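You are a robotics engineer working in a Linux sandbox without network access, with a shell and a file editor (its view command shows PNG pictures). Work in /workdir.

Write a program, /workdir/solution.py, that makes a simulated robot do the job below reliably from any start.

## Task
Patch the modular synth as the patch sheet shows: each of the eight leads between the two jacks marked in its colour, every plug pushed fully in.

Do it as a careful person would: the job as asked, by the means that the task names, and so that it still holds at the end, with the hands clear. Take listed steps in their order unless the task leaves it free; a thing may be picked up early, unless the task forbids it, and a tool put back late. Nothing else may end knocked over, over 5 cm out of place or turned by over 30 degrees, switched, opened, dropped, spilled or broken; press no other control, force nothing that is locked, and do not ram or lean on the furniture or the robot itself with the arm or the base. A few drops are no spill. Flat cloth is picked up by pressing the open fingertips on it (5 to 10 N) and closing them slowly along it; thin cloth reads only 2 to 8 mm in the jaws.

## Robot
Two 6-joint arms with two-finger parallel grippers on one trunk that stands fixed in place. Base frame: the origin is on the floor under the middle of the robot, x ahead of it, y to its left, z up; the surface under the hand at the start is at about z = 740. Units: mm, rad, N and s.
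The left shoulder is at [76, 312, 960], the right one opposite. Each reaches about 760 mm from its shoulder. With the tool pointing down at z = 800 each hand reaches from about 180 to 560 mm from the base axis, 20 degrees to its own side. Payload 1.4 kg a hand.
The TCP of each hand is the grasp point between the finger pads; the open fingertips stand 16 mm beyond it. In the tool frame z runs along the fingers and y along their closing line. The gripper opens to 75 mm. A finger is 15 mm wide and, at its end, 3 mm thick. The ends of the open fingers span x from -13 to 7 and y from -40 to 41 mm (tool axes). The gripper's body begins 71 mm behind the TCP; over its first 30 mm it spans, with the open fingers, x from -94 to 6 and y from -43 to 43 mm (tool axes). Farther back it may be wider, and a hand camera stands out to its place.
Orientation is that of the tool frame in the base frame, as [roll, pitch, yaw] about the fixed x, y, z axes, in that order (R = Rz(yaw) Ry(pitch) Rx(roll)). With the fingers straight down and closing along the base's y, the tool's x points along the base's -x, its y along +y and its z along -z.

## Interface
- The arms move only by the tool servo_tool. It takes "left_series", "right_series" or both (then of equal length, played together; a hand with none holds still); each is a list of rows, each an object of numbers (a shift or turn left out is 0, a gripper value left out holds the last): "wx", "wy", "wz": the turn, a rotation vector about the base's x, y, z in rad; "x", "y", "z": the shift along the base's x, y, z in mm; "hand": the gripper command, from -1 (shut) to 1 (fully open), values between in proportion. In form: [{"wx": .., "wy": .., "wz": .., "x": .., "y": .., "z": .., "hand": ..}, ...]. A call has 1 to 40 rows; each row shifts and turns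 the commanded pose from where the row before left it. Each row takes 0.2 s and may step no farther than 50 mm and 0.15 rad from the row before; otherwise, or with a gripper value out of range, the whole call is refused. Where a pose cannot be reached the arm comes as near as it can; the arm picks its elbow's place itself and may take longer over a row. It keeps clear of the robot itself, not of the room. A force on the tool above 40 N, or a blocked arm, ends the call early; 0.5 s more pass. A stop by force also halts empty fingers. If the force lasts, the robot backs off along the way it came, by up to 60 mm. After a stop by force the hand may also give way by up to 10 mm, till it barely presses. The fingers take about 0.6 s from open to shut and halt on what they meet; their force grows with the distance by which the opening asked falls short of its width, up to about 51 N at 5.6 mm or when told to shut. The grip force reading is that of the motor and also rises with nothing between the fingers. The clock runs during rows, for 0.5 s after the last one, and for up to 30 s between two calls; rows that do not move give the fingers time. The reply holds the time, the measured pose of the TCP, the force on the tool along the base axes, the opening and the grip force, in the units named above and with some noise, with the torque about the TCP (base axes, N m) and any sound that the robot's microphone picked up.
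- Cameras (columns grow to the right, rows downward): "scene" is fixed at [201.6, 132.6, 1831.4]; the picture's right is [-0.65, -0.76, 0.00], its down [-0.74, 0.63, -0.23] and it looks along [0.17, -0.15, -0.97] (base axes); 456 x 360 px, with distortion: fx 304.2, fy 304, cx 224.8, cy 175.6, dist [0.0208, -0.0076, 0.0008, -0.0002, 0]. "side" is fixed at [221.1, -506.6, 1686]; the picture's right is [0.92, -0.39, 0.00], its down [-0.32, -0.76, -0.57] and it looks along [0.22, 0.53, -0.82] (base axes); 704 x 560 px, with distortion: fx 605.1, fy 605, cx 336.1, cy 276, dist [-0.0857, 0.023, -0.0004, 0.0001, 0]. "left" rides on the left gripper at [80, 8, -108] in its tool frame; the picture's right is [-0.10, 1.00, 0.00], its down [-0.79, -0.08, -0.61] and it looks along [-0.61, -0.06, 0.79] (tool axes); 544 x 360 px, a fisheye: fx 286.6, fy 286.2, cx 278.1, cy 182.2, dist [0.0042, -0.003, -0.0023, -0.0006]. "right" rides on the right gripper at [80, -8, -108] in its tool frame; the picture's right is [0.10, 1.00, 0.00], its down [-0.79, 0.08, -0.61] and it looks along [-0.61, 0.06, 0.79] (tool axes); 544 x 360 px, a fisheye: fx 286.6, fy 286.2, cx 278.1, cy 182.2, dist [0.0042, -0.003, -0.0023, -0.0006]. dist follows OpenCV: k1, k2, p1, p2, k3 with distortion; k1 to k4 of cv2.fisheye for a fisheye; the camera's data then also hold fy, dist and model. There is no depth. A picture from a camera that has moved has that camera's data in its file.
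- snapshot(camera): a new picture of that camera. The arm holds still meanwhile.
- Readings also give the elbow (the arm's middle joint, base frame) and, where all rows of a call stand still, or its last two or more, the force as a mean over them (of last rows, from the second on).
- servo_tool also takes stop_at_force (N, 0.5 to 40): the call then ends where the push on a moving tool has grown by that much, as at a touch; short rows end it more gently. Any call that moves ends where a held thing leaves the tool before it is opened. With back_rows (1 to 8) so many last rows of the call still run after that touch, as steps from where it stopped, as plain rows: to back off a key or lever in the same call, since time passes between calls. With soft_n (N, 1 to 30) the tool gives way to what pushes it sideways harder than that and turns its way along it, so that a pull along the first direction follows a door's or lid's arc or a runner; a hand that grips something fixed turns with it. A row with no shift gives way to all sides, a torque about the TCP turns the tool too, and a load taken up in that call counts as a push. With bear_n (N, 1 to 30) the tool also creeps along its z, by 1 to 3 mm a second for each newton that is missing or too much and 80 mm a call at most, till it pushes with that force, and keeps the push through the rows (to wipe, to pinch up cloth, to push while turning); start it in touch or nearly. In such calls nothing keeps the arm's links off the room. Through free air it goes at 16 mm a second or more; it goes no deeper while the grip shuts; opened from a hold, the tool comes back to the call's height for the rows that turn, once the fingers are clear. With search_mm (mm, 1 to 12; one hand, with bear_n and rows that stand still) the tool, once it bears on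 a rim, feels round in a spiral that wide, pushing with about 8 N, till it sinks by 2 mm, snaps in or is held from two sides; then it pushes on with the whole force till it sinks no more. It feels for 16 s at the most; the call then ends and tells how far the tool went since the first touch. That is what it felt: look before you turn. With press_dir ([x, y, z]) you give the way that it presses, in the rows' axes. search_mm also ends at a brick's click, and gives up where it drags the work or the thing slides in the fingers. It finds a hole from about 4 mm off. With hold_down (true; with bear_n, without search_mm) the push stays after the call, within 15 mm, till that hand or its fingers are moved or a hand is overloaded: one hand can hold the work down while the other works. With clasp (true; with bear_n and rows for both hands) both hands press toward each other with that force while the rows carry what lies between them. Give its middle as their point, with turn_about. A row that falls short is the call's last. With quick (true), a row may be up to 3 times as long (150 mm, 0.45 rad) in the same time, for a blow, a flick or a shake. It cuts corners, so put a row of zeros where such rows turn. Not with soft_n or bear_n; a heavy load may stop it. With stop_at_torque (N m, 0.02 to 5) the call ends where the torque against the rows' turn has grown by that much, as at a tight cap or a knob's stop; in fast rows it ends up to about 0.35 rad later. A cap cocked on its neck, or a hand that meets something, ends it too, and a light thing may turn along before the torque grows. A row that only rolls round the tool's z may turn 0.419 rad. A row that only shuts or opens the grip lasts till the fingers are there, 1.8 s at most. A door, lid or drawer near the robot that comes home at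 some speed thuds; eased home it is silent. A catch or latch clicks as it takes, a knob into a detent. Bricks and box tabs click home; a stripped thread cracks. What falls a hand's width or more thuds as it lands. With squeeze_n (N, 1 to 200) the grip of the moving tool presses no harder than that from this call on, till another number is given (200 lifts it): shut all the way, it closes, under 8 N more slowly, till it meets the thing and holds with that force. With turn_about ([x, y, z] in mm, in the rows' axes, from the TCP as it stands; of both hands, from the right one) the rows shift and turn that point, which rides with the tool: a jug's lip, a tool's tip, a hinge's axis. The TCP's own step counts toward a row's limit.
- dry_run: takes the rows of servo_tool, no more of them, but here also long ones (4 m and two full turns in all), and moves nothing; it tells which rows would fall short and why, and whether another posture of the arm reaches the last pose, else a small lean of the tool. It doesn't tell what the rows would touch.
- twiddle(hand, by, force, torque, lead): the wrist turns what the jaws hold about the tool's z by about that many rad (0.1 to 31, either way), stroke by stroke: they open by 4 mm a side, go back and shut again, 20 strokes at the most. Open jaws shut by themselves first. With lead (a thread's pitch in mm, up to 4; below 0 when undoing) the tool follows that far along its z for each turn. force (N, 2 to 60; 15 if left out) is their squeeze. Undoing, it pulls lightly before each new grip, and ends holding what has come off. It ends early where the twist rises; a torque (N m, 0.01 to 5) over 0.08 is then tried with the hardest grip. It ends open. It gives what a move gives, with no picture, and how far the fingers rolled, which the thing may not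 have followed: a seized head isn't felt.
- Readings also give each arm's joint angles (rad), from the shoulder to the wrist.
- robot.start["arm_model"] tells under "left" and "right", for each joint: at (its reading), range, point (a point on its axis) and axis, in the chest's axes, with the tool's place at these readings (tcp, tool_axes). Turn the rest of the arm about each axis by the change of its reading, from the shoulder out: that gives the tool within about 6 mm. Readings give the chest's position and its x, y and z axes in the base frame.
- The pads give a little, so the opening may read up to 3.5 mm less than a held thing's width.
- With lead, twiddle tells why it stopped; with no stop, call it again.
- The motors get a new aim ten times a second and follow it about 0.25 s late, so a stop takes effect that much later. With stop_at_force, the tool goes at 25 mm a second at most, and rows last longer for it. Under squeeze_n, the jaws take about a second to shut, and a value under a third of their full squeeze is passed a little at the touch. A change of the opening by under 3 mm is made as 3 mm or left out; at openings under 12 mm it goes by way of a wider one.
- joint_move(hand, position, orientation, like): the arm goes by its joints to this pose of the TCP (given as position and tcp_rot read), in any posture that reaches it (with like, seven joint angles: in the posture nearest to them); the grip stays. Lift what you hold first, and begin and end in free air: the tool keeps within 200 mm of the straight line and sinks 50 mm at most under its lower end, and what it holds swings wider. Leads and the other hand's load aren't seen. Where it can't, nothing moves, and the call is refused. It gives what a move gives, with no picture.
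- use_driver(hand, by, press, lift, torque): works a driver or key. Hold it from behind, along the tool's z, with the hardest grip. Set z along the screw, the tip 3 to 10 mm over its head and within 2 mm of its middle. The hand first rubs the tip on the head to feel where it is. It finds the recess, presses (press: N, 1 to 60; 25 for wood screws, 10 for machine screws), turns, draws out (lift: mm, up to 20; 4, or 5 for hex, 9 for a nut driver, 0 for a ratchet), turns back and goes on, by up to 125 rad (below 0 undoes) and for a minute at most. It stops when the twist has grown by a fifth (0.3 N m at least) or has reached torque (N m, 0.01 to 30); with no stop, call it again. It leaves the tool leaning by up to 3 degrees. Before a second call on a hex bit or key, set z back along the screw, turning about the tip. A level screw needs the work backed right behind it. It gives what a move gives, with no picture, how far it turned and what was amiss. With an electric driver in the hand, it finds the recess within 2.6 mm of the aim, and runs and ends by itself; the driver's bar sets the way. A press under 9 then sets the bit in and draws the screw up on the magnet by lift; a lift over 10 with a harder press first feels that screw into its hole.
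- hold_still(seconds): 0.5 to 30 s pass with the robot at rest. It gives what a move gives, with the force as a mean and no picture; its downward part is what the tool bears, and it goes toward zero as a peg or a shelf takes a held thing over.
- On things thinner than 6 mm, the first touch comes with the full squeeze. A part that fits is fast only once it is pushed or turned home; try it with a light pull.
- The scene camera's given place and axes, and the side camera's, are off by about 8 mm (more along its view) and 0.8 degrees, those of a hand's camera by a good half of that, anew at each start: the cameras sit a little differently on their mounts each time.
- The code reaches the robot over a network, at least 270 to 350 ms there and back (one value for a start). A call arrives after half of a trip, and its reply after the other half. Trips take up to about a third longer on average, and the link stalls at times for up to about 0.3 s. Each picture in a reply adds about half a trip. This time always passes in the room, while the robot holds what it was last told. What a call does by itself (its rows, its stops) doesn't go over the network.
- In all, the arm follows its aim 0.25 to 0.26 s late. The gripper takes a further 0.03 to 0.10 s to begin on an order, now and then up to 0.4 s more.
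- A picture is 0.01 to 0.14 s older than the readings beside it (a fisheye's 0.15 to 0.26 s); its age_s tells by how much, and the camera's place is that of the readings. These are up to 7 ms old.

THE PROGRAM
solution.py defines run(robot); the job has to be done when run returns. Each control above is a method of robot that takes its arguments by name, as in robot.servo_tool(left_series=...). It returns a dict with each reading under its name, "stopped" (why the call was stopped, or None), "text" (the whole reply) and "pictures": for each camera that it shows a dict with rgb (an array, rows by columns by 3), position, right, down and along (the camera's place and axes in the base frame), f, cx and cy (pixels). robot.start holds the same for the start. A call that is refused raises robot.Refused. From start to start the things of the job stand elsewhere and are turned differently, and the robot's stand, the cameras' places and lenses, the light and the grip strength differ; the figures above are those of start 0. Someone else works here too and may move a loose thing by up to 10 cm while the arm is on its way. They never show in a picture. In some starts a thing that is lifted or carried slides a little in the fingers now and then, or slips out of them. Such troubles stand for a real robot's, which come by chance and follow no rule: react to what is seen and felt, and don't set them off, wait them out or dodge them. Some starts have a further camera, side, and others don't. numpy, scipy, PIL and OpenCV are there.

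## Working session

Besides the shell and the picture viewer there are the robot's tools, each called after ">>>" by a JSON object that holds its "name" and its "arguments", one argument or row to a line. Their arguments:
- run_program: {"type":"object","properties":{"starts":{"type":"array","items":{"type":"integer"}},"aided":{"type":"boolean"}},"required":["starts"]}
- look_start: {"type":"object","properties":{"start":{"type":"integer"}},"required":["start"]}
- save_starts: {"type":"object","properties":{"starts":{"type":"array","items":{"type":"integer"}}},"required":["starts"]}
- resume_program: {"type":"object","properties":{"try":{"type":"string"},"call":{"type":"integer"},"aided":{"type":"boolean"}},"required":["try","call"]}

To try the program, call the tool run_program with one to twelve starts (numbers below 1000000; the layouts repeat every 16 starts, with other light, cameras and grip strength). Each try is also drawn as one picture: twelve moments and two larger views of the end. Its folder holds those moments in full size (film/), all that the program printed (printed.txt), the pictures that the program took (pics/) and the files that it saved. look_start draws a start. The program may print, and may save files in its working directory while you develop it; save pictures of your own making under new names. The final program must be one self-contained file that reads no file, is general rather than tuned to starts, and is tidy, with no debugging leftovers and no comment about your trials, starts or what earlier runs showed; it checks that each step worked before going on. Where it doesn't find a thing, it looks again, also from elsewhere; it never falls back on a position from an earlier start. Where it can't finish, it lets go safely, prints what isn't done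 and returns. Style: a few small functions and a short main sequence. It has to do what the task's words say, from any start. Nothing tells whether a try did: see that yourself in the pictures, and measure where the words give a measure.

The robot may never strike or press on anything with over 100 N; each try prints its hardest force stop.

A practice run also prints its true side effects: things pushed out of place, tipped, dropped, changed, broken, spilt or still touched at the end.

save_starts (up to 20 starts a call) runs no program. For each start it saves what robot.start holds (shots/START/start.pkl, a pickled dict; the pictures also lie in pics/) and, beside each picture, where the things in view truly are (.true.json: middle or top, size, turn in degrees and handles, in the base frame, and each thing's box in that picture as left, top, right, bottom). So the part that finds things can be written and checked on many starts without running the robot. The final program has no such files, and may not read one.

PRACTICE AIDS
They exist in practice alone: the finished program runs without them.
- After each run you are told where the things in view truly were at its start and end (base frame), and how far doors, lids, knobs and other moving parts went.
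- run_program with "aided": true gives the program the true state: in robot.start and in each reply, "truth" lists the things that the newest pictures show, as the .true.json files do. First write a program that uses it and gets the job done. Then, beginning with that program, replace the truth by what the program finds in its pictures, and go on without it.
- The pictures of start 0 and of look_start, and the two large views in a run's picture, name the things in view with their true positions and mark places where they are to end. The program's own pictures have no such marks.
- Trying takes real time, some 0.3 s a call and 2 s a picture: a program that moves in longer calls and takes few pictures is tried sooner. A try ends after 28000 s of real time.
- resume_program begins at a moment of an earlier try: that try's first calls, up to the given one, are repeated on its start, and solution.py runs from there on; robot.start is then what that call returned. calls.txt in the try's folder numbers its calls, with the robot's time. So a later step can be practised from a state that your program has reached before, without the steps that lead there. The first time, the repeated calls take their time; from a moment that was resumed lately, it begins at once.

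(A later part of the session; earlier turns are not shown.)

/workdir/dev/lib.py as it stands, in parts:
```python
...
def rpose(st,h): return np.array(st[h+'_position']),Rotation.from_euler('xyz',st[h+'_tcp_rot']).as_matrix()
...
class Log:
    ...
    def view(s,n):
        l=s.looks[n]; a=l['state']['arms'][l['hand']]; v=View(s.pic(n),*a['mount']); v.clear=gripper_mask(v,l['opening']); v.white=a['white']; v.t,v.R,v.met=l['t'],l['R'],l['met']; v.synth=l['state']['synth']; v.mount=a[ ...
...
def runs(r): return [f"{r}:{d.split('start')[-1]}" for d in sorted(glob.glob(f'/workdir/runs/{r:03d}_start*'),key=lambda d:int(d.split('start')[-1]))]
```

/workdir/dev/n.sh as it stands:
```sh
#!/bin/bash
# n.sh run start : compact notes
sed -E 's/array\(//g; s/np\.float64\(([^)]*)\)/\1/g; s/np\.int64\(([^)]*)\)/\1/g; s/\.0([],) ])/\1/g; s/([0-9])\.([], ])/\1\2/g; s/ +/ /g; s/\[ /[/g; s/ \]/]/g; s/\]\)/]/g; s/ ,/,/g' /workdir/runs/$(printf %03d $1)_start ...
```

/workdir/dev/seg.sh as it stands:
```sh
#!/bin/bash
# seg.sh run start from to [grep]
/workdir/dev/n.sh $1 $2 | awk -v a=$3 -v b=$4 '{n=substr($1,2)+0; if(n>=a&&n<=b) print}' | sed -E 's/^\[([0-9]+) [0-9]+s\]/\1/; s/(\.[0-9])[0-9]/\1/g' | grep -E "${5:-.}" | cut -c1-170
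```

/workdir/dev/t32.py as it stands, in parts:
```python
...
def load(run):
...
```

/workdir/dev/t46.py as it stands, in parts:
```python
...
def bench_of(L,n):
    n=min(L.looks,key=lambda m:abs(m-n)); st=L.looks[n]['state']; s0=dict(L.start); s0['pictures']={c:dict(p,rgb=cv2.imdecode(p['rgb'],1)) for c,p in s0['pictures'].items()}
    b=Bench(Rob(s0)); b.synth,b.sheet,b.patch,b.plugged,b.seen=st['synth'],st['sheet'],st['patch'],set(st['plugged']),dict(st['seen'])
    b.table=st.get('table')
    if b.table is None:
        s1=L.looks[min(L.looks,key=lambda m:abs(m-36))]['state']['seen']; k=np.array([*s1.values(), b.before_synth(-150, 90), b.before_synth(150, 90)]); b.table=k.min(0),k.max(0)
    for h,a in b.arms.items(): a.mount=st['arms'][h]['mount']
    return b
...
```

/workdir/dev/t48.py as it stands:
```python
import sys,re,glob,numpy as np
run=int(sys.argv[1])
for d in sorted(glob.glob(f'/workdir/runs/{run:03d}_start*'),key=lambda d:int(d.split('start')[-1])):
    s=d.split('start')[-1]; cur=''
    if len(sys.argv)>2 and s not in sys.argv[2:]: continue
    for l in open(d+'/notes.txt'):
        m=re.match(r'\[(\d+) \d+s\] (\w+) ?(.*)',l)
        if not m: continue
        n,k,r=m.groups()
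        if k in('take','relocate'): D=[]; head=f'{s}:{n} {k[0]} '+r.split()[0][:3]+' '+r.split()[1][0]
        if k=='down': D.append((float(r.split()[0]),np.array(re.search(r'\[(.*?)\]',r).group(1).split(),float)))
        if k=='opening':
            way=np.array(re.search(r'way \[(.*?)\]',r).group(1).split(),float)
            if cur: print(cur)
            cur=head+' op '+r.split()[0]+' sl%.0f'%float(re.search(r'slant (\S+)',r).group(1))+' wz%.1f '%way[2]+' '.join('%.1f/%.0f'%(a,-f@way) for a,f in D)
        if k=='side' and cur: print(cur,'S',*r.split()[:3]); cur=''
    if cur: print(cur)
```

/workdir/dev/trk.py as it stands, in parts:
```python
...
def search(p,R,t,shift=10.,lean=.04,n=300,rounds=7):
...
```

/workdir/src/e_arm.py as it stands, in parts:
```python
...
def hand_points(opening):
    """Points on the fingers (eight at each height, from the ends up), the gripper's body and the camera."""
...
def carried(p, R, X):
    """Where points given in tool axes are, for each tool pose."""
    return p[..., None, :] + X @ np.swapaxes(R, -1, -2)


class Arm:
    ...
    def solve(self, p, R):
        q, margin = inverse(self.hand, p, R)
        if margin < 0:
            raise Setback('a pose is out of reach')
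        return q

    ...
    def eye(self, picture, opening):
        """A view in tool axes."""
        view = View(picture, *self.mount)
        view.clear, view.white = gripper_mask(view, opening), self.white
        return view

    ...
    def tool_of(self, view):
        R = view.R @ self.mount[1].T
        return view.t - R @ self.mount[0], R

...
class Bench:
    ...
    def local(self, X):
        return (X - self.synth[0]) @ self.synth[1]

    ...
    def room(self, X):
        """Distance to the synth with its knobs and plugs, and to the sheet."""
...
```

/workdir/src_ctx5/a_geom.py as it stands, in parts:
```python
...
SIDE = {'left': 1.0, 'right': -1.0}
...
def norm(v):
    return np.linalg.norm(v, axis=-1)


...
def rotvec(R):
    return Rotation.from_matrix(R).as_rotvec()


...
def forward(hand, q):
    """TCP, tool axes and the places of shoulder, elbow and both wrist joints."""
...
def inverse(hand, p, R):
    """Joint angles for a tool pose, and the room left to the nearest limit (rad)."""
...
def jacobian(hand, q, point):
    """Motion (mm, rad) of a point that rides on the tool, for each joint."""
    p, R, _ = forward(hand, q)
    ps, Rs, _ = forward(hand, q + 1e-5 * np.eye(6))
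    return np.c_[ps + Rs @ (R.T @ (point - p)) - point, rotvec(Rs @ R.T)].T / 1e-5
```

View /workdir/v/b.png

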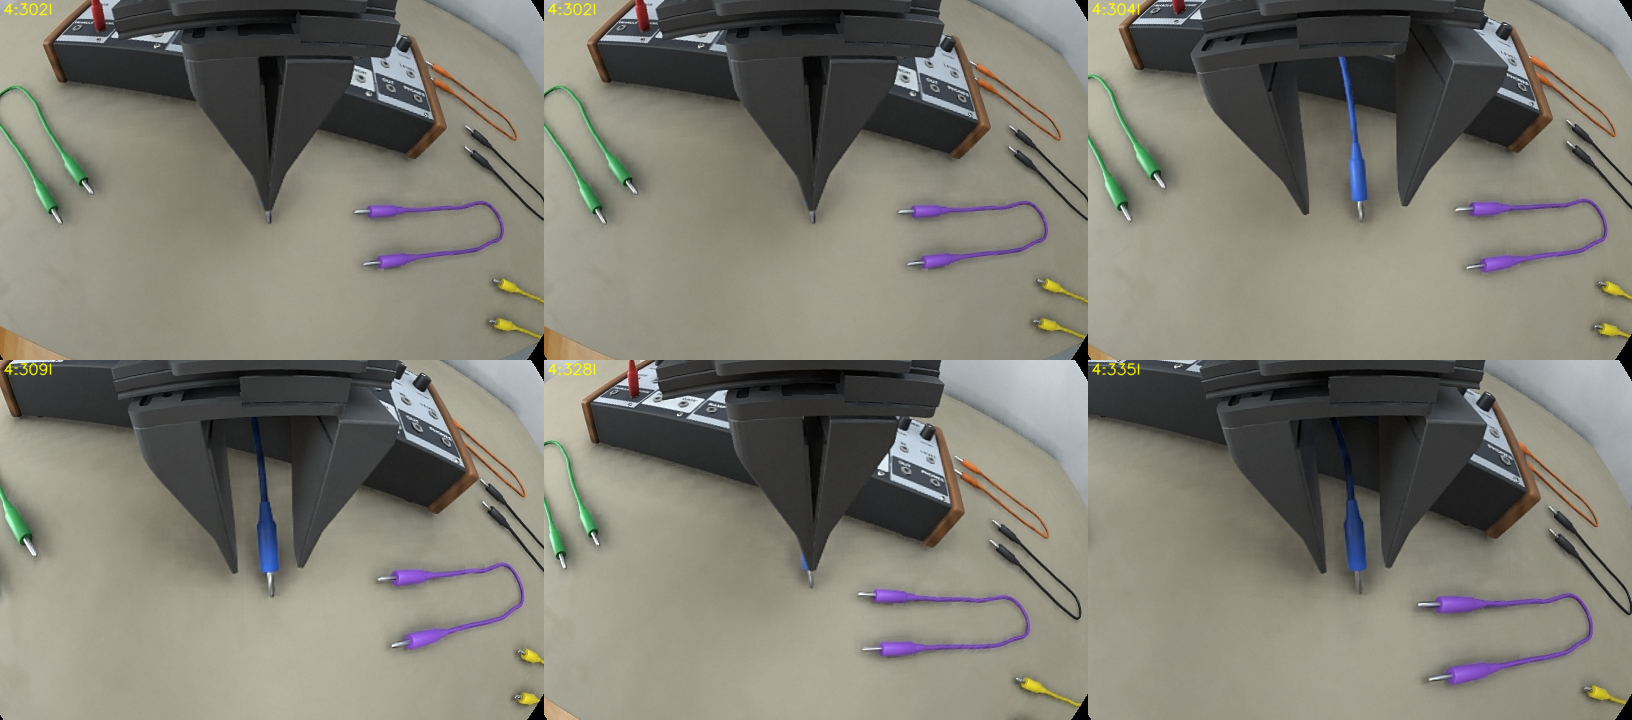

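```bash
cd /workdir/dev && cat > plot.py <<'E'
import numpy as np,cv2
def scat(x,y,c,title,w=280,h=200,yr=None):
    im=np.full((h,w,3),255,np.uint8); x=np.asarray(x,float); y=np.asarray(y,float)
    x0,x1=x.min(),x.max()+1e-9; y0,y1=(y.min(),y.max()+1e-9) if yr is None else (np.median(y)-yr,np.median(y)+yr)
    for a,b,k in zip(x,y,c): cv2.circle(im,(int(10+(a-x0)/(x1-x0)*(w-20)),int(h-10-(b-y0)/(y1-y0)*(h-30))),2,(0,0,220) if k>0 else (220,0,0),-1)
    cv2.putText(im,f'{title} x{x0:.3g}..{x1:.3g} y{y0:.1f}..{y1:.1f}',(2,12),0,.36,(0,0,0),1,cv2.LINE_AA); return cv2.rectangle(im,(0,0),(w-1,h-1),(0,0,0))
def save(rows): cv2.imwrite('/workdir/v/b.png',np.vstack([np.hstack(r) for r in rows]))
E
cat > t51.py <<'E'
from lib import *
from plot import *
A=pickle.load(open('/tmp/off.pk','rb'))
def tau(h,q):
    p,R,_=forward(h,q); c=p+R@[-30,0,-110.]
    return -jacobian(h,q,c)[2]
rows=[]
for i,(r,h) in enumerate((('22:4','left'),('22:5','left'),('21:1','right'),('21:0','left'))):
    D=[d for d in A[r][h] if d[1] not in('press',) and d[2]>150]
    T=np.array([tau(h,d[3]+d[4]) for d in D]); O=np.degrees([d[4] for d in D])
    rows.append([scat(T[:,j] if j else [d[3][0] for d in D],O[:,j],[d[6][j] for d in D],f'{r}{h[0]} {j}',yr=2.5) for j in range(6)])
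save(rows)
E
python t51.py
```

```text
(no output)
```

View /workdir/v/b.png

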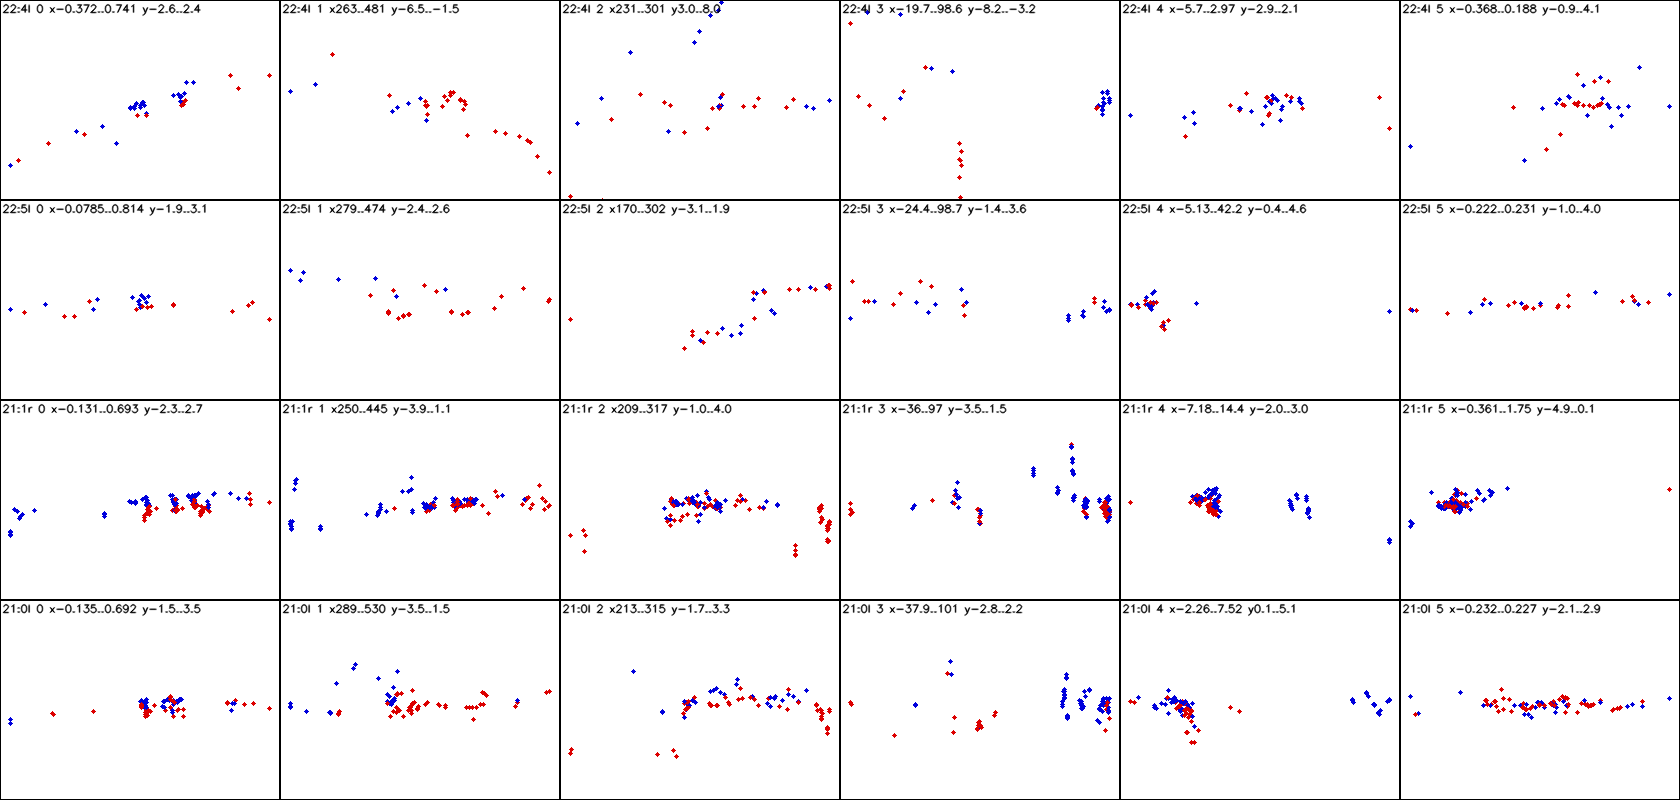

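```bash
cd /workdir/dev && cat > t52.py <<'E'
from lib import *
A=pickle.load(open('/tmp/off.pk','rb'))
def feats(h,q):
    # basis of offsets (6 x k) 
    p,R,_=forward(h,q); J=jacobian(h,q,p); Ji=np.linalg.inv(J)
    base=np.zeros((6,6)); base[:3,:3]=np.eye(3); base[3:,3:]=np.eye(3); base[:3,3:]=np.cross(np.eye(3),p-[500,0,790]).T
    c=p+R@[-30,0,-110.]; tau=-jacobian(h,q,c)[2]
    return J,Ji,base,tau
def model(h,q,kind):
    J,Ji,base,tau=feats(h,q)
    B=[J*0.05]
    if 'b' in kind: B.append(base*[12,12,3,.003,.003,.03])
    if 'g' in kind: B.append(J*(tau*[0,1/400,1/300,1/100,1/100,0])*0.01)
    if 'l' in kind: B.append(J*q*0.005)
    return np.hstack(B)
def obs(h,q,o):
    p,R,_=forward(h,q); p1,R1,_=forward(h,q+o); return p1-p,R1@R.T
for kind in ('last','c','b','bg','bgl'):
    E=[]
    for r in A:
        for h in SIDE:
            D=[d for d in A[r][h] if d[1]!='press' and d[2]>100]; keep=[]
            for i,d in enumerate(D):
                q,o=d[3],d[4]
                if i and np.abs(q-D[i-1][3]).max()>0.3 and len(keep)>=6:
                    if kind=='last': pr=D[i-1][4]
                    else:
                        o0=np.mean([k[4] for k in keep],0); W=np.array([1/1.5]*3+[1/.008]*3)
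                        X=np.vstack([model(h,k[3]+o0,kind)*W[:,None] for k in keep]); y=np.concatenate([feats(h,k[3]+o0)[0]@(k[4]-o0)*W for k in keep])
                        w=np.linalg.solve(X.T@X+np.eye(X.shape[1]),X.T@y); pr=o0+feats(h,q+o0)[1]@model(h,q+o0,kind)@w
                    p,R,_=forward(h,q+o); p1,R1,_=forward(h,q+pr); E.append((r,d[1],norm(p1-p),abs(p1-p)[2],np.degrees(norm(rotvec(R1@R.T))),d[2]))
                if not keep or min(np.abs(q-k[3]).max() for k in keep)>0.1: keep.append(d)
    for sel in (None,'approach'):
        e=np.array([x[2:5] for x in E if sel is None or x[1]==sel]); print(kind,sel,len(e),'med',np.median(e,0),'90%',np.percentile(e,90,0),'max',e.max(0))
    print({r:round(float(np.percentile([x[2] for x in E if x[0]==r],80)),1) for r in A})
E
time python t52.py
```

```text
last None 430 med [4.09 1.63 0.54] 90% [10.52  5.71  1.03] max [34.13 24.98  2.  ]
last approach 15 med [3.97 1.68 0.6 ] 90% [7.31 5.03 0.76] max [11.09  6.94  1.23]
{'22:1': 9.6, '22:2': 8.7, '22:4': 16.1, '22:5': 4.3, '22:6': 6.3, '22:7': 7.7, '21:0': 6.0, '21:1': 8.4, '21:2': 8.2, '21:3': 6.1}
c None 430 med [3.52 1.44 0.48] 90% [7.38 3.71 0.87] max [32.97 12.61  1.43]
c approach 15 med [3.21 1.02 0.45] 90% [4.85 2.54 0.96] max [9.36 3.02 1.43]
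{'22:1': 5.9, '22:2': 5.0, '22:4': 9.5, '22:5': 3.9, '22:6': 4.2, '22:7': 7.6, '21:0': 4.7, '21:1': 6.0, '21:2': 6.0, '21:3': 6.7}
b None 430 med [2.14 0.84 0.4 ] 90% [3.82 2.13 0.67] max [34.45  3.74  1.29]
b approach 15 med [2.06 0.76 0.41] 90% [3.6  1.21 0.63] max [3.9  2.82 0.88]
{'22:1': 3.5, '22:2': 3.3, '22:4': 3.2, '22:5': 3.7, '22:6': 3.7, '22:7': 4.7, '21:0': 2.8, '21:1': 2.8, '21:2': 3.7, '21:3': 3.2}
bg None 430 med [1.77 0.69 0.39] 90% [3.19 1.71 0.65] max [34.8   2.96  1.17]
bg approach 15 med [1.88 0.84 0.41] 90% [3.72 1.56 0.56] max [4.12 2.96 0.88]
{'22:1': 3.1, '22:2': 2.5, '22:4': 2.6, '22:5': 2.8, '22:6': 3.0, '22:7': 5.2, '21:0': 2.1, '21:1': 2.4, '21:2': 3.0, '21:3': 2.3}
bgl None 430 med [1.7  0.66 0.39] 90% [3.09 1.68 0.65] max [34.52  2.96  1.18]
bgl approach 15 med [1.88 0.84 0.41] 90% [3.72 1.59 0.54] max [4.09 2.96 0.88]
{'22:1': 2.8, '22:2': 2.4, '22:4': 2.6, '22:5': 2.7, '22:6': 3.0, '22:7': 4.9, '21:0': 2.1, '21:1': 2.3, '21:2': 2.7, '21:3': 2.3}
real	0m23.049s
user	0m23.196s
sys	0m0.040s
```

```bash
cd /workdir/dev && sed -i "s/for kind in ('last','c','b','bg','bgl'):/for kind in ('bg',):/; s/E.append((r,d\[1\],norm(p1-p),abs(p1-p)\[2\],np.degrees(norm(rotvec(R1@R.T))),d\[2\]))/E.append((r,d[1],norm(p1-p),abs(p1-p)[2],np.degrees(norm(rotvec(R1@R.T))),d[2],d[0],h,p1-p))/" t52.py && echo "for x in sorted(E,key=lambda x:-x[2])[:14]: print(x[0],x[1],x[5],x[6],x[7],x[8],round(x[4],2))" >> t52.py && python t52.py; python t48.py 22
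```

```text
bg None 430 med [1.77 0.69 0.39] 90% [3.19 1.71 0.65] max [34.8   2.96  1.17]
bg approach 15 med [1.88 0.84 0.41] 90% [3.72 1.56 0.56] max [4.12 2.96 0.88]
{'22:1': 3.1, '22:2': 2.5, '22:4': 2.6, '22:5': 2.8, '22:6': 3.0, '22:7': 5.2, '21:0': 2.1, '21:1': 2.4, '21:2': 3.0, '21:3': 2.3}
21:1 measure_grip 107 1008 left [-34.29   5.93  -0.5 ] 0.68
21:2 survey_leads 177 749 left [-8.19 -2.1   1.25] 0.62
21:2 survey_leads 176 963 left [-7.59 -1.89  1.9 ] 0.52
21:2 sight 150 442 left [-6.66  0.37  2.58] 0.76
21:2 sight 156 1045 left [-6.19 -1.69  0.18] 0.44
22:7 look_at 212 226 left [-2.78 -5.19 -0.68] 0.41
21:0 sight 143 1046 left [-5.05  0.44  2.4 ] 0.51
22:7 look_at 174 158 left [-4.8  -1.88  1.73] 0.7
22:7 look_at 145 246 left [-2.55 -4.52 -1.22] 0.3
22:7 look_at 209 236 left [-2.66 -3.91 -2.29] 0.28
22:7 look_at 181 129 left [-1.85 -3.84  2.87] 0.78
21:2 survey_leads 194 446 left [-4.34  0.36  2.69] 0.37
22:4 watch_lowering 194 205 right [ 4.    2.58 -1.26] 0.4
22:1 look_at 188 115 left [-4.17  0.92  1.98] 0.82
1:43 t red l op 8.5 sl53 wz-1.0 8.1/1 4.9/2 0.9/1 -3.1/1 -6.8/3 -7.7/5 S 0.75 -1.5 0.71
1:118 t red l op 8.5 sl56 wz-0.7 6.3/2 4.4/6 3.6/13 S 2.25 1.5 0.65
1:187 r blu l op 8.5 sl90 wz-1.0 7.5/-0 4.2/-0 1.6/1 -3.8/0 -4.9/2
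1:215 t blu l op 8.5 sl53 wz-1.0 6.6/2 4.0/1 0.8/2 -1.3/3 -1.4/5 S -0.5 0.0 0.48
1:290 t blu r op 8.5 sl56 wz-0.5 5.3/3 5.1/4
1:316 t blu r op 0.0 sl49 wz-0.7 4.4/4 3.2/7
1:336 t blu r op 0.0 sl56 wz-0.8 3.9/5 3.7/5
1:354 t blu r op 0.0 sl52 wz-0.7 5.2/5
2:38 t red l op 8.2 sl53 wz-1.0 8.0/6 S 0.5 0.0 0.56
2:123 t red l op 8.4 sl53 wz-0.7 3.7/1 -1.4/4 -1.8/6 S 1.25 -1.5 0.65
2:184 r blu l op 8.2 sl89 wz-1.0 7.8/6 7.0/9
2:210 t blu l op 8.5 sl53 wz-1.0 7.1/2 5.4/2 5.0/5 S 0.75 -4.5 0.33
2:279 t blu l op 8.6 sl57 wz-0.5 -0.0/4 -3.5/4 S -0.25 -1.5 0.62
4:39 t red l op 8.2 sl53 wz-1.0 13.4/7 S 2.75 0.0 0.72
4:103 t red l op 8.6 sl57 wz-0.8 3.3/2 -0.1/3 -3.2/2 S -0.25 -1.5 0.46
4:163 r blu l op 8.2 sl90 wz-1.0 7.5/4 6.8/8
4:188 t blu l op 8.4 sl60 wz-1.0 10.4/8 S -4.25 6.0 0.65
4:232 t blu l op 8.6 sl54 wz-1.0 8.2/4 S -2.75 3.0 0.65
4:299 t blu l op 8.4 sl52 wz-0.8 11.4/12
4:325 t blu l op 8.4 sl53 wz-0.8 8.4/11
4:350 t blu l op 8.4 sl53 wz-0.8 3.0/7 S -2.25 -1.5 0.57
5:36 t red l op 6.5 sl54 wz-1.0 7.4/3 6.9/9
5:54 t red l op 6.8 sl54 wz-1.0 7.6/5 6.8/11
5:72 t red l op 7.0 sl54 wz-1.0 6.8/3 5.8/9
5:90 t red l op 8.4 sl47 wz-1.0 5.7/1 1.5/0 -1.4/3 -1.8/6 S -4.25 7.5 0.61
5:156 t red l op 8.6 sl53 wz-0.8 1.7/2 -2.0/2 S 3.0 -3.0 0.64
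5:216 t blu l op 8.2 sl54 wz-1.0 6.4/2 3.7/2 2.4/4 S -0.5 -3.0 0.37
5:285 t blu r op 8.6 sl57 wz-0.8 1.6/1 -2.5/2 S 5.25 -6.0 0.64
6:36 t red l op 8.7 sl54 wz-1.0 8.2/0 6.2/4 5.2/7 S 1.25 1.5 0.71
6:109 t red r op 8.7 sl61 wz-0.8 4.9/9
6:136 t red r op 8.7 sl49 wz-0.7 4.0/3 3.1/6 S 0.0 -6.0 0.51
7:37 t red l op 8.4 sl54 wz-1.0 6.2/0 3.0/1 0.1/1 -0.8/4 S 1.0 -1.5 0.72
7:108 t red r op 0.0 sl60 wz-0.9 10.4/14 8.0/18 7.0/20
7:131 r red r op 8.6 sl94 wz-0.9 2.7/2 -0.4/1 -4.0/2
7:161 t red r op 8.6 sl53 wz-0.7 3.0/3 -0.0/2 -1.4/6 S -0.25 -6.0 0.62
```

```bash
cd /workdir/dev && ./seg.sh 22 5 30 104 && cat pv.py && python pv.py 22:5 41,43,45,49,97,103 3
```

```text
33 survey {'red': ([411, 138], 0.9), 'green': ([500, 272], 0.7), 'blue': ([597, 275], 0.7), 'pink': ([430, 251], 1.0), 'orange': ([704, -241], 0.5), 'yellow': ([370, -292
36 found red [([392, 144, 744], -108, 0, 0.9), ([430, 132, 744], -109, 0, 0.9)] [([391, 143, 745], 90), ([429, 130, 745], 90)]
36 take red left (1, 2)
38 met 144
40 closer [0.1 -1.4 0.0] 1.9 1.0
42 closer [-1 -0.7 -0.0] 0.0 1.0
44 down 7.3 0.0 [-2.9 -0.4 3.4]
45 down 6.8 0.1 [2 0.8 8.7]
47 opening 6.5 tip [17.3 0 29.6] slant 53.7 cost 1 way [-0 0 -1] short 6.8 16.0
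47 SETBACK next_step ['red'] the plug was missed
52 met 204 []
54 met 174 [0.8]
54 found red [([431, 134, 744], -108, 0, 0.8), ([393, 146, 744], -106, 0, 0.8)] [([391, 143, 745], 90), ([429, 130, 745], 90)]
54 take red left (1, 2)
56 met 147
58 closer [-1.9 -3.5 -0] 1.5 1.0
60 closer [-0.6 -0.6 -0] 1.4 1.0
62 down 7.5 -0.5 [-1.4 0 4.9]
63 down 6.7 -0.3 [0.9 0.4 10.6]
65 opening 6.8 tip [16.7 0 29.1] slant 53.8 cost 0.9 way [-0 0 -1] short 6.7 16.0
65 SETBACK next_step ['red'] the plug was missed
70 check synth 239 [0.3 -0.4 2.6]
72 found red [([390, 145, 744], -108, 0, 0.9), ([430, 132, 744], -109, 0, 0.9)] [([389, 143, 745], 90), ([429, 130, 745], 90)]
72 take red left (1, 2)
74 met 154
76 closer [-0.0 -2.3 0.0] 1.2 1.0
78 closer [-0.6 -0.1 -0.0] 0.7 1.0
80 down 6.8 0.1 [-1.7 -0.7 3.4]
81 down 5.8 -0.5 [-0.6 0 9.3]
83 opening 7 tip [17.4 0 29.6] slant 53.8 cost 0.9 way [-0 0 -1] short 5.8 16.0
83 SETBACK next_step ['red'] the plug was missed
88 met 209 []
90 met 175 [0.8]
90 found red [([431, 134, 744], -108, 0, 0.8), ([388, 146, 748], -102, 10, 0.8)] [([388, 143, 745], 90), ([429, 130, 745], 90)]
90 take red left (1, 2)
92 met 143
94 closer [1.4 0.1 0.0] 4.6 1.0
96 closer [-0.5 0.1 -0.0] 1.6 1.0
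98 down 5.7 -0.7 [0.6 -0.4 0.9]
99 down 1.5 1.9 [-0.3 0 0.2]
100 down -1.4 0.6 [-2.3 -0.2 2.4]
101 down -1.8 0.2 [-1.8 1.9 6.4]
103 opening 8.4 tip [14.2 0 30.8] slant 47.2 cost 0.0 way [0.0 0.1 -0.9] short -1.8 16.0
from lib import *
# pv.py run:start n,n,n [cols] [scale] : logged pictures ; n@x/y/z/r crops round a point
L=Log(sys.argv[1]); ims=[]; sc=float(sys.argv[3]) if len(sys.argv)>3 and 0 else 1
for w in sys.argv[2].split(','):
    n=int(w); n=min(L.snaps,key=lambda m:abs(m-n)); im=L.img(n)
    if len(sys.argv)>5:
        x0,y0,x1,y1=map(int,sys.argv[5].split(',')); im=cv2.putText(im[y0:y1,x0:x1].copy(),str(n),(2,10),0,.35,(255,255,0))
    ims.append(im)
mont(ims,int(sys.argv[3]) if len(sys.argv)>3 else 3,float(sys.argv[4]) if len(sys.argv)>4 else 1)
```

View /workdir/v/b.png

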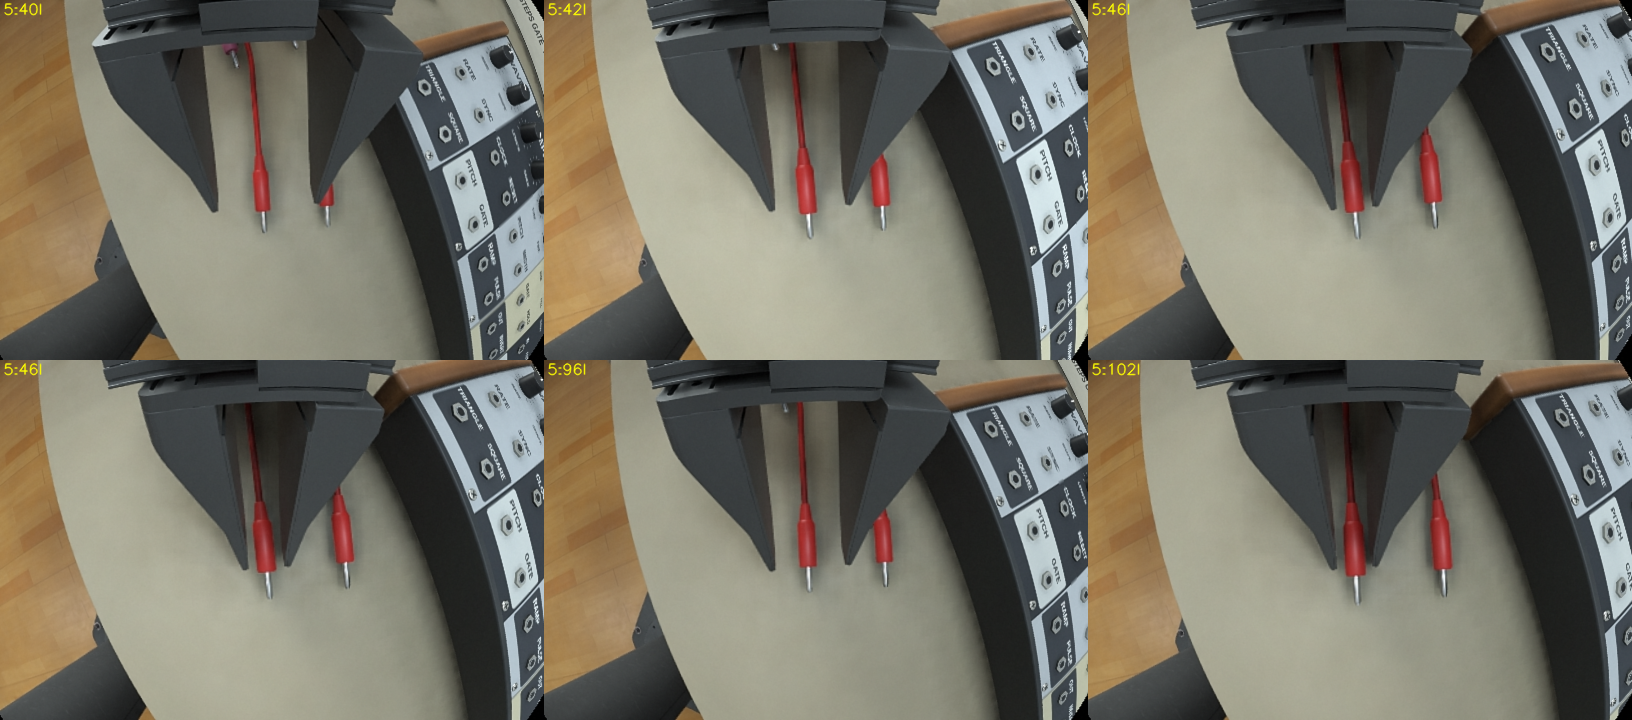

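```bash
cd /workdir/dev && cat > t53.py <<'E'
from t46 import *
L=Log(sys.argv[1])
for n in map(int,sys.argv[2:]):
    n=min(L.looks,key=lambda m:abs(m-n)); b=bench_of(L,n); l=L.looks[n]; arm=b.arms[l['hand']]; v=L.view(n); p,R=arm.tool_of(v)
    X=carried(p,R,hand_points(l['opening'])); H=hand_points(l['opening']); q,m=inverse(arm.hand,p,R)
    print(n,'p',p,'q',q,'margin',m,'lean',np.degrees(np.arccos(-R[2,2])))
    i=np.argsort(X[80:,2])[:4]+80; print(' low',[(H[k].round().tolist(),X[k].round().tolist()) for k in i]); print(' tips z',X[:8,2].min())
    r=b.room(X); print(' room',r.min(),H[r.argmin()],b.local(X[r.argmin()]))
    print([(t['name'],t['centre']) for t in L.calls[n]['r'].get('truth') or [] if norm(np.array(t.get('centre',[0,0,0]))-p)<200])
    for k in (n-2,n-1): 
        r=L.calls[k]['r']; print(k,r.get(arm.hand+'_force'),r.get(arm.hand+'_moment'))
E
python t53.py 22:5 46 64 102; python pv.py 22:5 36,38,52,54 2
```

```text
46 p [393.34 149.22 762.04] q [0.07 0.88 1.76 0.7  0.97 1.23] margin 0.8300680288380771 lean 36.267127369993176
 low [([-97.0, 47.0, -69.0], [389.0, 277.0, 760.0]), ([-97.0, 16.0, -69.0], [418.0, 267.0, 760.0]), ([-97.0, -16.0, -69.0], [449.0, 256.0, 760.0]), ([-97.0, -47.0, -69.0], [478.0, 245.0, 760.0])]
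 tips z 746.467293763974
 room 13.999546855894446 [-35.2 -47.  -69. ] [-74.53 186.56   4.42]
[('red synth lead', [441.0, 232.0, 742.0]), ('red patch plug', [391.0, 143.0, 745.0]), ('red patch plug', [429.0, 130.0, 745.0]), ('green patch plug', [492.0, 271.0, 745.0]), ('green patch plug', [505.0, 270.0, 745.0])]
44 [-2.9, -0.4, 3.4] [0.22, -0.02, 0.01]
45 [2.0, 0.8, 8.7] [1.08, -0.33, 0.0]
64 p [392.39 148.19 761.9 ] q [0.07 0.86 1.8  0.66 0.96 1.27] margin 0.7847082881409551 lean 36.13830138451236
 low [([-97.0, -47.0, -69.0], [473.0, 247.0, 760.0]), ([-97.0, -16.0, -69.0], [444.0, 257.0, 760.0]), ([-97.0, 16.0, -69.0], [413.0, 266.0, 760.0]), ([-97.0, 47.0, -69.0], [384.0, 276.0, 761.0])]
 tips z 746.2733557131584
 room 16.579515999659513 [-35.2 -47.  -69. ] [-77.1  187.91   4.13]
[('red synth lead', [441.0, 232.0, 742.0]), ('red patch plug', [391.0, 143.0, 745.0]), ('red patch plug', [429.0, 130.0, 745.0]), ('green patch plug', [492.0, 271.0, 745.0]), ('green patch plug', [505.0, 270.0, 745.0])]
62 [-1.4, 0.0, 4.9] [0.35, -0.06, -0.02]
63 [0.9, 0.4, 10.6] [1.21, -0.39, 0.11]
102 p [390.62 152.15 757.44] q [0.07 0.83 1.84 0.61 1.01 1.31] margin 0.7481177316501233 lean 32.811604054430276
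 low [([-97.0, -47.0, -69.0], [470.0, 253.0, 763.0]), ([-97.0, -16.0, -69.0], [440.0, 261.0, 763.0]), ([-97.0, 16.0, -69.0], [409.0, 271.0, 763.0]), ([-97.0, 47.0, -69.0], [380.0, 280.0, 763.0])]
 tips z 741.5186902308491
 room 20.89138931473713 [-35.2 -47.  -69. ] [-80.27 191.02   3.67]
[('red synth lead', [440.0, 232.0, 742.0]), ('red patch plug', [388.0, 143.0, 745.0]), ('red patch plug', [429.0, 130.0, 745.0]), ('green patch plug', [492.0, 271.0, 745.0]), ('green patch plug', [505.0, 270.0, 745.0])]
100 [-2.3, -0.2, 2.4] [0.02, 0.06, -0.03]
101 [-1.8, 1.9, 6.4] [0.09, 0.02, 0.0]
```

View /workdir/v/b.png

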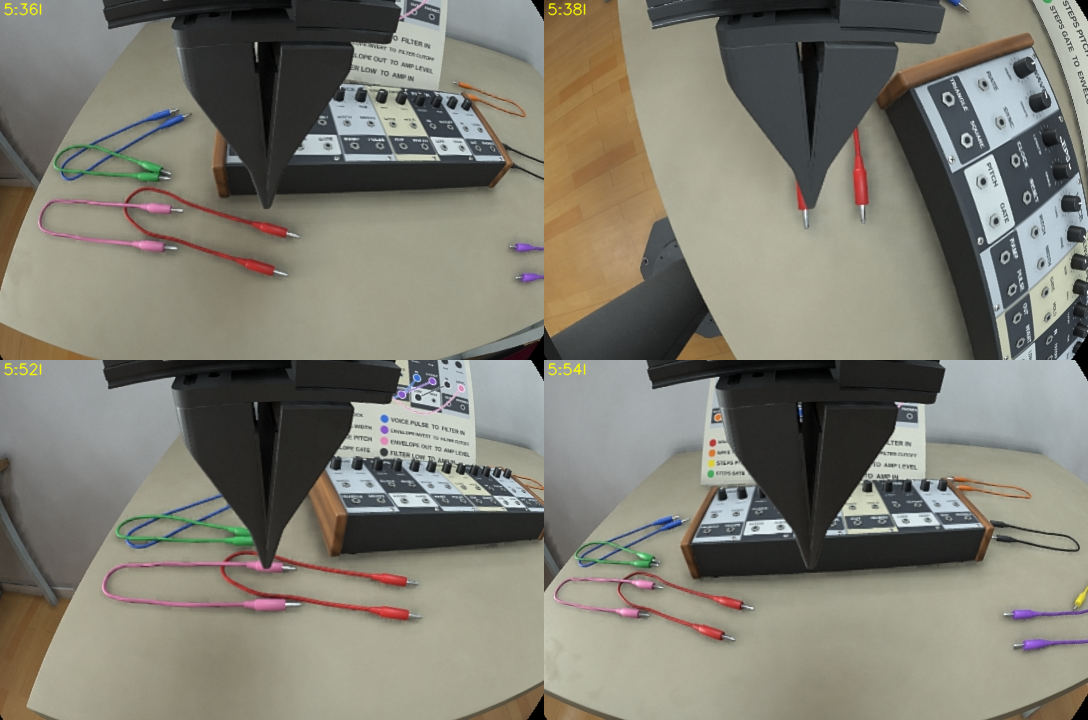

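```bash
cd /workdir/dev && cat > t54.py <<'E'
from t46 import *
import re
for r in runs(22)+runs(21):
    L=Log(r); D=[]
    for l in open(L.dir+'/notes.txt'):
        m=re.match(r'\[(\d+) \d+s\] (\w+) ?(.*)',l)
        if not m: continue
        n,k,t=m.groups(); n=int(n)
        if k in('take','relocate'): D=[]; h=t.split()[1]
        if k=='down': D.append((n,float(t.split()[0])))
        if k=='opening' and D:
            way=np.array(re.search(r'way \[(.*?)\]',t).group(1).split(),float)
            if way[2]>-.95: continue
            a,b=L.calls[D[0][0]-1]['r'],L.calls[D[-1][0]]['r']; p,R=rpose(b,h); ln=min(L.looks,key=lambda m:abs(m-n+1)); be=bench_of(L,ln); p,R=be.arms[h].tool_of(L.view(ln))
            X=carried(p,R,hand_points(16)); 
            dF=np.array(b[h+'_force'])-a[h+'_force']; dM=np.array(b[h+'_moment'])-a[h+'_moment']
            print(r,n,'op',t.split()[0],'lean %.0f'%np.degrees(np.arccos(-R[2,2])),'tips %.1f body %.1f'%(X[:8,2].min()-740,X[80:,2].min()-740),'dFz %.1f My %.2f'%(dF[2],dM@R[:,1]),'F %.1f M %.2f'%(b[h+'_force'][2],np.array(b[h+'_moment'])@R[:,1]))
E
python t54.py
```

```text
22:1 58 op 8.5 lean 37 tips -7.7 body 5.3 dFz 4.0 My 0.06 F 4.6 M -0.01
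22:1 201 op 8.5 lean 5 tips -3.3 body 77.7 dFz 1.3 My -0.06 F 1.8 M -0.01
22:1 229 op 8.5 lean 37 tips -1.9 body 9.9 dFz 4.1 My -0.31 F 4.7 M -0.32
22:2 48 op 8.2 lean 37 tips 7.6 body 20.3 dFz 4.1 My -0.03 F 6.0 M -0.06
22:2 195 op 8.2 lean 15 tips 5.4 body 77.8 dFz 7.8 My -0.09 F 8.3 M -0.10
22:2 222 op 8.5 lean 37 tips 4.6 body 17.3 dFz 3.4 My -0.04 F 4.9 M -0.04
22:4 49 op 8.2 lean 37 tips 13.3 body 25.4 dFz 2.4 My 0.02 F 7.4 M -0.04
22:4 174 op 8.2 lean 15 tips 7.4 body 79.3 dFz 7.9 My -0.13 F 7.7 M -0.12
22:4 198 op 8.4 lean 30 tips 10.2 body 37.6 dFz 5.4 My -0.09 F 8.4 M -0.16
22:4 242 op 8.6 lean 36 tips 7.8 body 21.6 dFz 3.2 My -0.16 F 3.9 M -0.23
22:5 47 op 6.5 lean 36 tips 6.5 body 20.2 dFz 8.3 My -1.12 F 8.7 M -1.13
22:5 65 op 6.8 lean 36 tips 6.3 body 20.2 dFz 9.7 My -1.33 F 10.6 M -1.27
22:5 83 op 7.0 lean 36 tips 5.4 body 19.4 dFz 8.7 My -1.08 F 9.3 M -1.07
22:5 103 op 8.4 lean 33 tips 1.5 body 22.7 dFz 5.4 My -0.13 F 6.4 M -0.08
22:5 228 op 8.2 lean 36 tips 2.0 body 16.3 dFz 3.9 My -0.37 F 4.5 M -0.40
22:6 48 op 8.7 lean 36 tips 4.6 body 18.3 dFz 6.1 My -0.39 F 6.8 M -0.40
22:7 50 op 8.4 lean 36 tips -1.2 body 12.8 dFz 3.4 My -0.09 F 4.4 M -0.11
21:0 47 op 8.3 lean 36 tips 4.2 body 18.2 dFz 1.5 My -0.02 F 2.2 M -0.04
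21:0 175 op 8.1 lean 36 tips 9.2 body 22.7 dFz 2.6 My -0.05 F 4.7 M -0.05
21:0 301 op 8.7 lean 35 tips 6.7 body 24.1 dFz 3.0 My -0.11 F 3.6 M -0.12
21:0 572 op 8.3 lean 34 tips 6.1 body 24.4 dFz 3.8 My -0.34 F 4.8 M -0.37
21:0 725 op 8.5 lean 36 tips 5.8 body 21.0 dFz 3.7 My -0.03 F 4.4 M -0.03
21:0 859 op 8.3 lean 38 tips 4.1 body 14.5 dFz 6.9 My -0.01 F 8.3 M -0.07
21:0 968 op 7.8 lean 28 tips 8.8 body 41.8 dFz 4.2 My -0.05 F 4.7 M -0.06
21:0 990 op 8.3 lean 19 tips 1.8 body 73.4 dFz 1.9 My -0.04 F 3.9 M -0.02
21:0 1015 op 8.3 lean 2 tips -0.0 body 84.9 dFz 9.8 My 0.00 F 10.2 M -0.01
21:0 1037 op 8.3 lean 37 tips 5.4 body 16.7 dFz 4.7 My -0.22 F 5.9 M -0.19
21:1 51 op 8.5 lean 38 tips -6.8 body 3.1 dFz 5.3 My -0.49 F 6.6 M -0.52
21:1 173 op 8.5 lean 36 tips 2.6 body 17.2 dFz 4.7 My 0.01 F 6.1 M -0.03
21:1 329 op 8.5 lean 37 tips 9.2 body 22.0 dFz -0.3 My 0.16 F 3.0 M -0.25
21:1 435 op 8.5 lean 5 tips -6.6 body 70.1 dFz 7.9 My -0.04 F 8.6 M -0.01
21:1 457 op 8.5 lean 2 tips -6.9 body 78.0 dFz 6.3 My 0.04 F 6.8 M 0.05
21:1 477 op 8.5 lean 34 tips -4.2 body 13.2 dFz 3.8 My -0.26 F 5.7 M -0.26
21:1 707 op 8.5 lean 9 tips -3.4 body 73.6 dFz 4.6 My -0.04 F 5.0 M -0.07
21:1 730 op 8.5 lean 35 tips 0.4 body 16.9 dFz 4.1 My 0.06 F 5.1 M 0.01
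21:1 765 op 8.5 lean 0 tips 3.3 body 87.6 dFz 10.9 My -0.07 F 11.8 M -0.04
21:1 809 op 8.5 lean 0 tips -2.5 body 82.4 dFz 4.3 My 0.05 F 5.5 M 0.04
21:1 830 op 8.5 lean 34 tips 4.7 body 23.1 dFz 5.9 My -0.11 F 6.4 M -0.08
21:1 1201 op 8.5 lean 36 tips 6.5 body 21.5 dFz 2.6 My -0.04 F 2.7 M -0.01
21:1 1497 op 8.5 lean 38 tips -9.9 body 1.0 dFz 8.0 My -0.08 F 8.7 M -0.07
21:2 47 op 8.2 lean 34 tips 8.1 body 25.7 dFz 2.1 My -0.08 F 3.1 M -0.05
21:2 148 op 8.6 lean 35 tips 5.8 body 22.1 dFz 6.9 My -0.09 F 7.7 M -0.09
21:2 347 op 8.5 lean 35 tips 5.9 body 19.7 dFz 5.9 My -0.29 F 6.1 M -0.30
21:2 584 op 8.4 lean 36 tips 5.5 body 20.2 dFz 6.1 My -0.16 F 7.4 M -0.12
21:2 713 op 8.1 lean 18 tips 4.2 body 72.8 dFz 5.6 My -0.15 F 6.9 M -0.11
21:2 734 op 8.5 lean 36 tips 6.1 body 21.2 dFz 2.1 My -0.13 F 3.0 M -0.15
21:2 776 op 8.2 lean 37 tips 3.7 body 16.7 dFz 2.2 My 0.02 F 3.3 M -0.02
21:2 903 op 8.2 lean 30 tips 6.2 body 32.5 dFz 2.6 My -0.00 F 1.3 M 0.03
21:3 47 op 8.6 lean 35 tips 7.0 body 22.8 dFz 2.0 My -0.05 F 2.3 M -0.04
21:3 124 op 8.6 lean 35 tips 0.2 body 12.5 dFz 9.8 My -0.09 F 10.5 M -0.11
21:3 256 op 8.6 lean 34 tips 0.8 body 18.8 dFz 2.2 My -0.01 F 2.3 M -0.04
21:3 406 op 8.6 lean 34 tips 4.3 body 22.3 dFz 4.9 My -0.74 F 6.6 M -0.77
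21:3 537 op 8.6 lean 37 tips 8.8 body 21.1 dFz 3.5 My -0.16 F 5.1 M -0.17
21:3 560 op 8.6 lean 33 tips 0.2 body 17.9 dFz 6.6 My -0.10 F 7.8 M -0.08
21:3 818 op 8.6 lean 0 tips 5.8 body 90.6 dFz 9.0 My -0.09 F 9.0 M -0.11
21:3 841 op 8.6 lean 0 tips 0.2 body 84.6 dFz 8.4 My 0.06 F 9.6 M 0.03
21:3 866 op 0.0 lean 28 tips 153.2 body 181.1 dFz 0.3 My 0.00 F -0.3 M 0.00
21:3 878 op 7.6 lean 36 tips 6.6 body 20.4 dFz 0.4 My 0.02 F 1.0 M -0.01
```

```bash
cd /workdir/dev && ls ../shots | tr '\n' ' '; ls ../shots/6 ../shots/6/pics; python - <<'E'
import json,glob
t=json.load(open(glob.glob('/workdir/shots/6/pics/*scene*.true.json')[0])); print(json.dumps(t)[:2500])
E
grep -h survey ../runs/02[12]_start*/notes.txt | grep -v SETB | cut -c1-330 | awk '!s[substr($0,1,3)FILENAME]++' | head -3
```

```text
0 1 10 11 12 13 14 15 2 3 4 5 6 7 8 9 ../shots/6:
pics
start.pkl

../shots/6/pics:
000_left.json
000_left.png
000_left.true.json
000_right.json
000_right.png
000_right.true.json
000_scene.json
000_scene.png
000_scene.true.json
000_side.json
000_side.png
000_side.true.json
{"time_s": 0.0, "things": [{"name": "red synth lead", "centre": [586.0, 291.0, 742.0], "corners": [[602.0, 214.0, 745.0], [607.0, 349.0, 742.0], [575.0, 351.0, 742.0], [562.0, 216.0, 745.0]], "top_z": 745.0, "box": [103, 224, 143, 265]}, {"name": "red patch plug", "centre": [561.0, 192.0, 745.0], "size": [10.0, 10.0, 46.0], "yaw": -176.0, "tilt": 90, "foot_top_z": [740.0, 750.0], "box": [143, 221, 154, 233]}, {"name": "red patch plug", "centre": [601.0, 190.0, 745.0], "size": [10.0, 10.0, 46.0], "yaw": -12.0, "tilt": 90, "foot_top_z": [740.0, 750.0], "box": [134, 213, 145, 224]}, {"name": "orange synth lead", "centre": [595.0, -390.0, 742.0], "corners": [[574.0, -447.0, 742.0], [656.0, -341.0, 745.0], [625.0, -318.0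, 745.0], [545.0, -434.0, 742.0]], "top_z": 745.0, "box": [234, 77, 277, 97]}, {"name": "orange patch plug", "centre": [640.0, -299.0, 745.0], "size": [10.0, 10.0, 46.0], "yaw": -75.0, "tilt": 90, "foot_top_z": [740.0, 750.0], "box": [222, 96, 237, 100]}, {"name": "orange patch plug", "centre": [671.0, -322.0, 745.0], "size": [10.0, 10.0, 46.0], "yaw": 146.0, "tilt": 90, "foot_top_z": [740.0, 750.0], "box": [220, 85, 234, 89]}, {"name": "yellow synth lead", "centre": [435.0, -263.0, 742.0], "corners": [[434.0, -329.0, 742.0], [463.0, -317.0, 742.0], [442.0, -185.0, 745.0], [402.0, -191.0, 745.0]], "top_z": 745.0, "box": [254, 125, 284, 165]}, {"name": "yellow patch plug", "centre": [398.0, -168.0, 745.0], "size": [10.0, 10.0, 46.0], "yaw": -160.0, "tilt": 90, "foot_top_z": [740.0, 750.0], "box": [258, 165, 266, 178]}, {"name": "yellow patch plug", "centre": [438.0, -161.0, 745.0], "size": [10.0, 10.0, 46.0], "yaw": -131.0, "tilt": 90, "foot_top_z": [740.0, 750.0], "box": [247, 159, 255, 172]}, {"name": "green synth lead", "centre": [523.0, 274.0, 742.0], "corners": [[526.0, 196.0, 745.0], [546.0, 332.0, 742.0], [520.0, 338.0, 742.0], [487.0, 204.0, 745.0]], "top_z": 745.0, "box": [121, 235, 164, 274]}, {"name": "green patch plug", "centre": [482.0, 181.0, 745.0], "size": [10.0, 10.0, 46.0], "yaw": -35.0, "tilt": 90, "foot_top_z": [740.0, 750.0], "box": [163, 236, 176, 246]}, {"name": "green patch plug", "centre": [521.0, 172.0, 745.0], "size": [10.0, 10.0, 46.0], "yaw": -180.0, "tilt": 90, "foot_top_z": [740.0, 750.0], "box": [156, 225, 169, 236]}, {"name": "blue synth lead", "centre": [664.0, 214.0, 742.0], "corners": [[645.0, 137.0, 745.0], [685.0, 138.0, 745.0], [681.0, 277.0, 742.0], [650.0, 278.0, 742.0]], "top_z": 745.0, "box": [101, 188, 
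[40 95s] survey {'red': ([518.0, 228.0], 0.72), 'yellow': ([357.0, -313.0], 0.6), 'green': ([398.0, 112.0], 0.76), 'purple': ([385.0, -231.0], 0.81), 'pink': ([377.0, 233.0], 0.99), 'blue': ([606.0, 221.0], 0.91), 'orange': ([606.0, -325.0], 0.66), 'black': ([518.0, -326.0], 0.58)}
[35 73s] survey {'red': ([519.0, 285.0], 0.83), 'yellow': ([361.0, -195.0], 0.64), 'green': ([352.0, 142.0], 0.81), 'pink': ([395.0, 300.0], 1.04), 'blue': ([626.0, 282.0], 0.9), 'purple': ([432.0, -220.0], 0.85), 'orange': ([606.0, -280.0], 0.77), 'black': ([515.0, -273.0], 0.7)}
[36 73s] survey {'red': ([527.0, 374.0], 0.94), 'yellow': ([346.0, -164.0], 0.61), 'green': ([408.0, 230.0], 0.85), 'pink': ([372.0, 333.0], 1.01), 'purple': ([408.0, -19.0], 0.73), 'blue': ([630.0, 384.0], 0.89), 'black': ([530.0, -177.0], 0.52), 'orange': ([646.0, -151.0], 0.67)}
```

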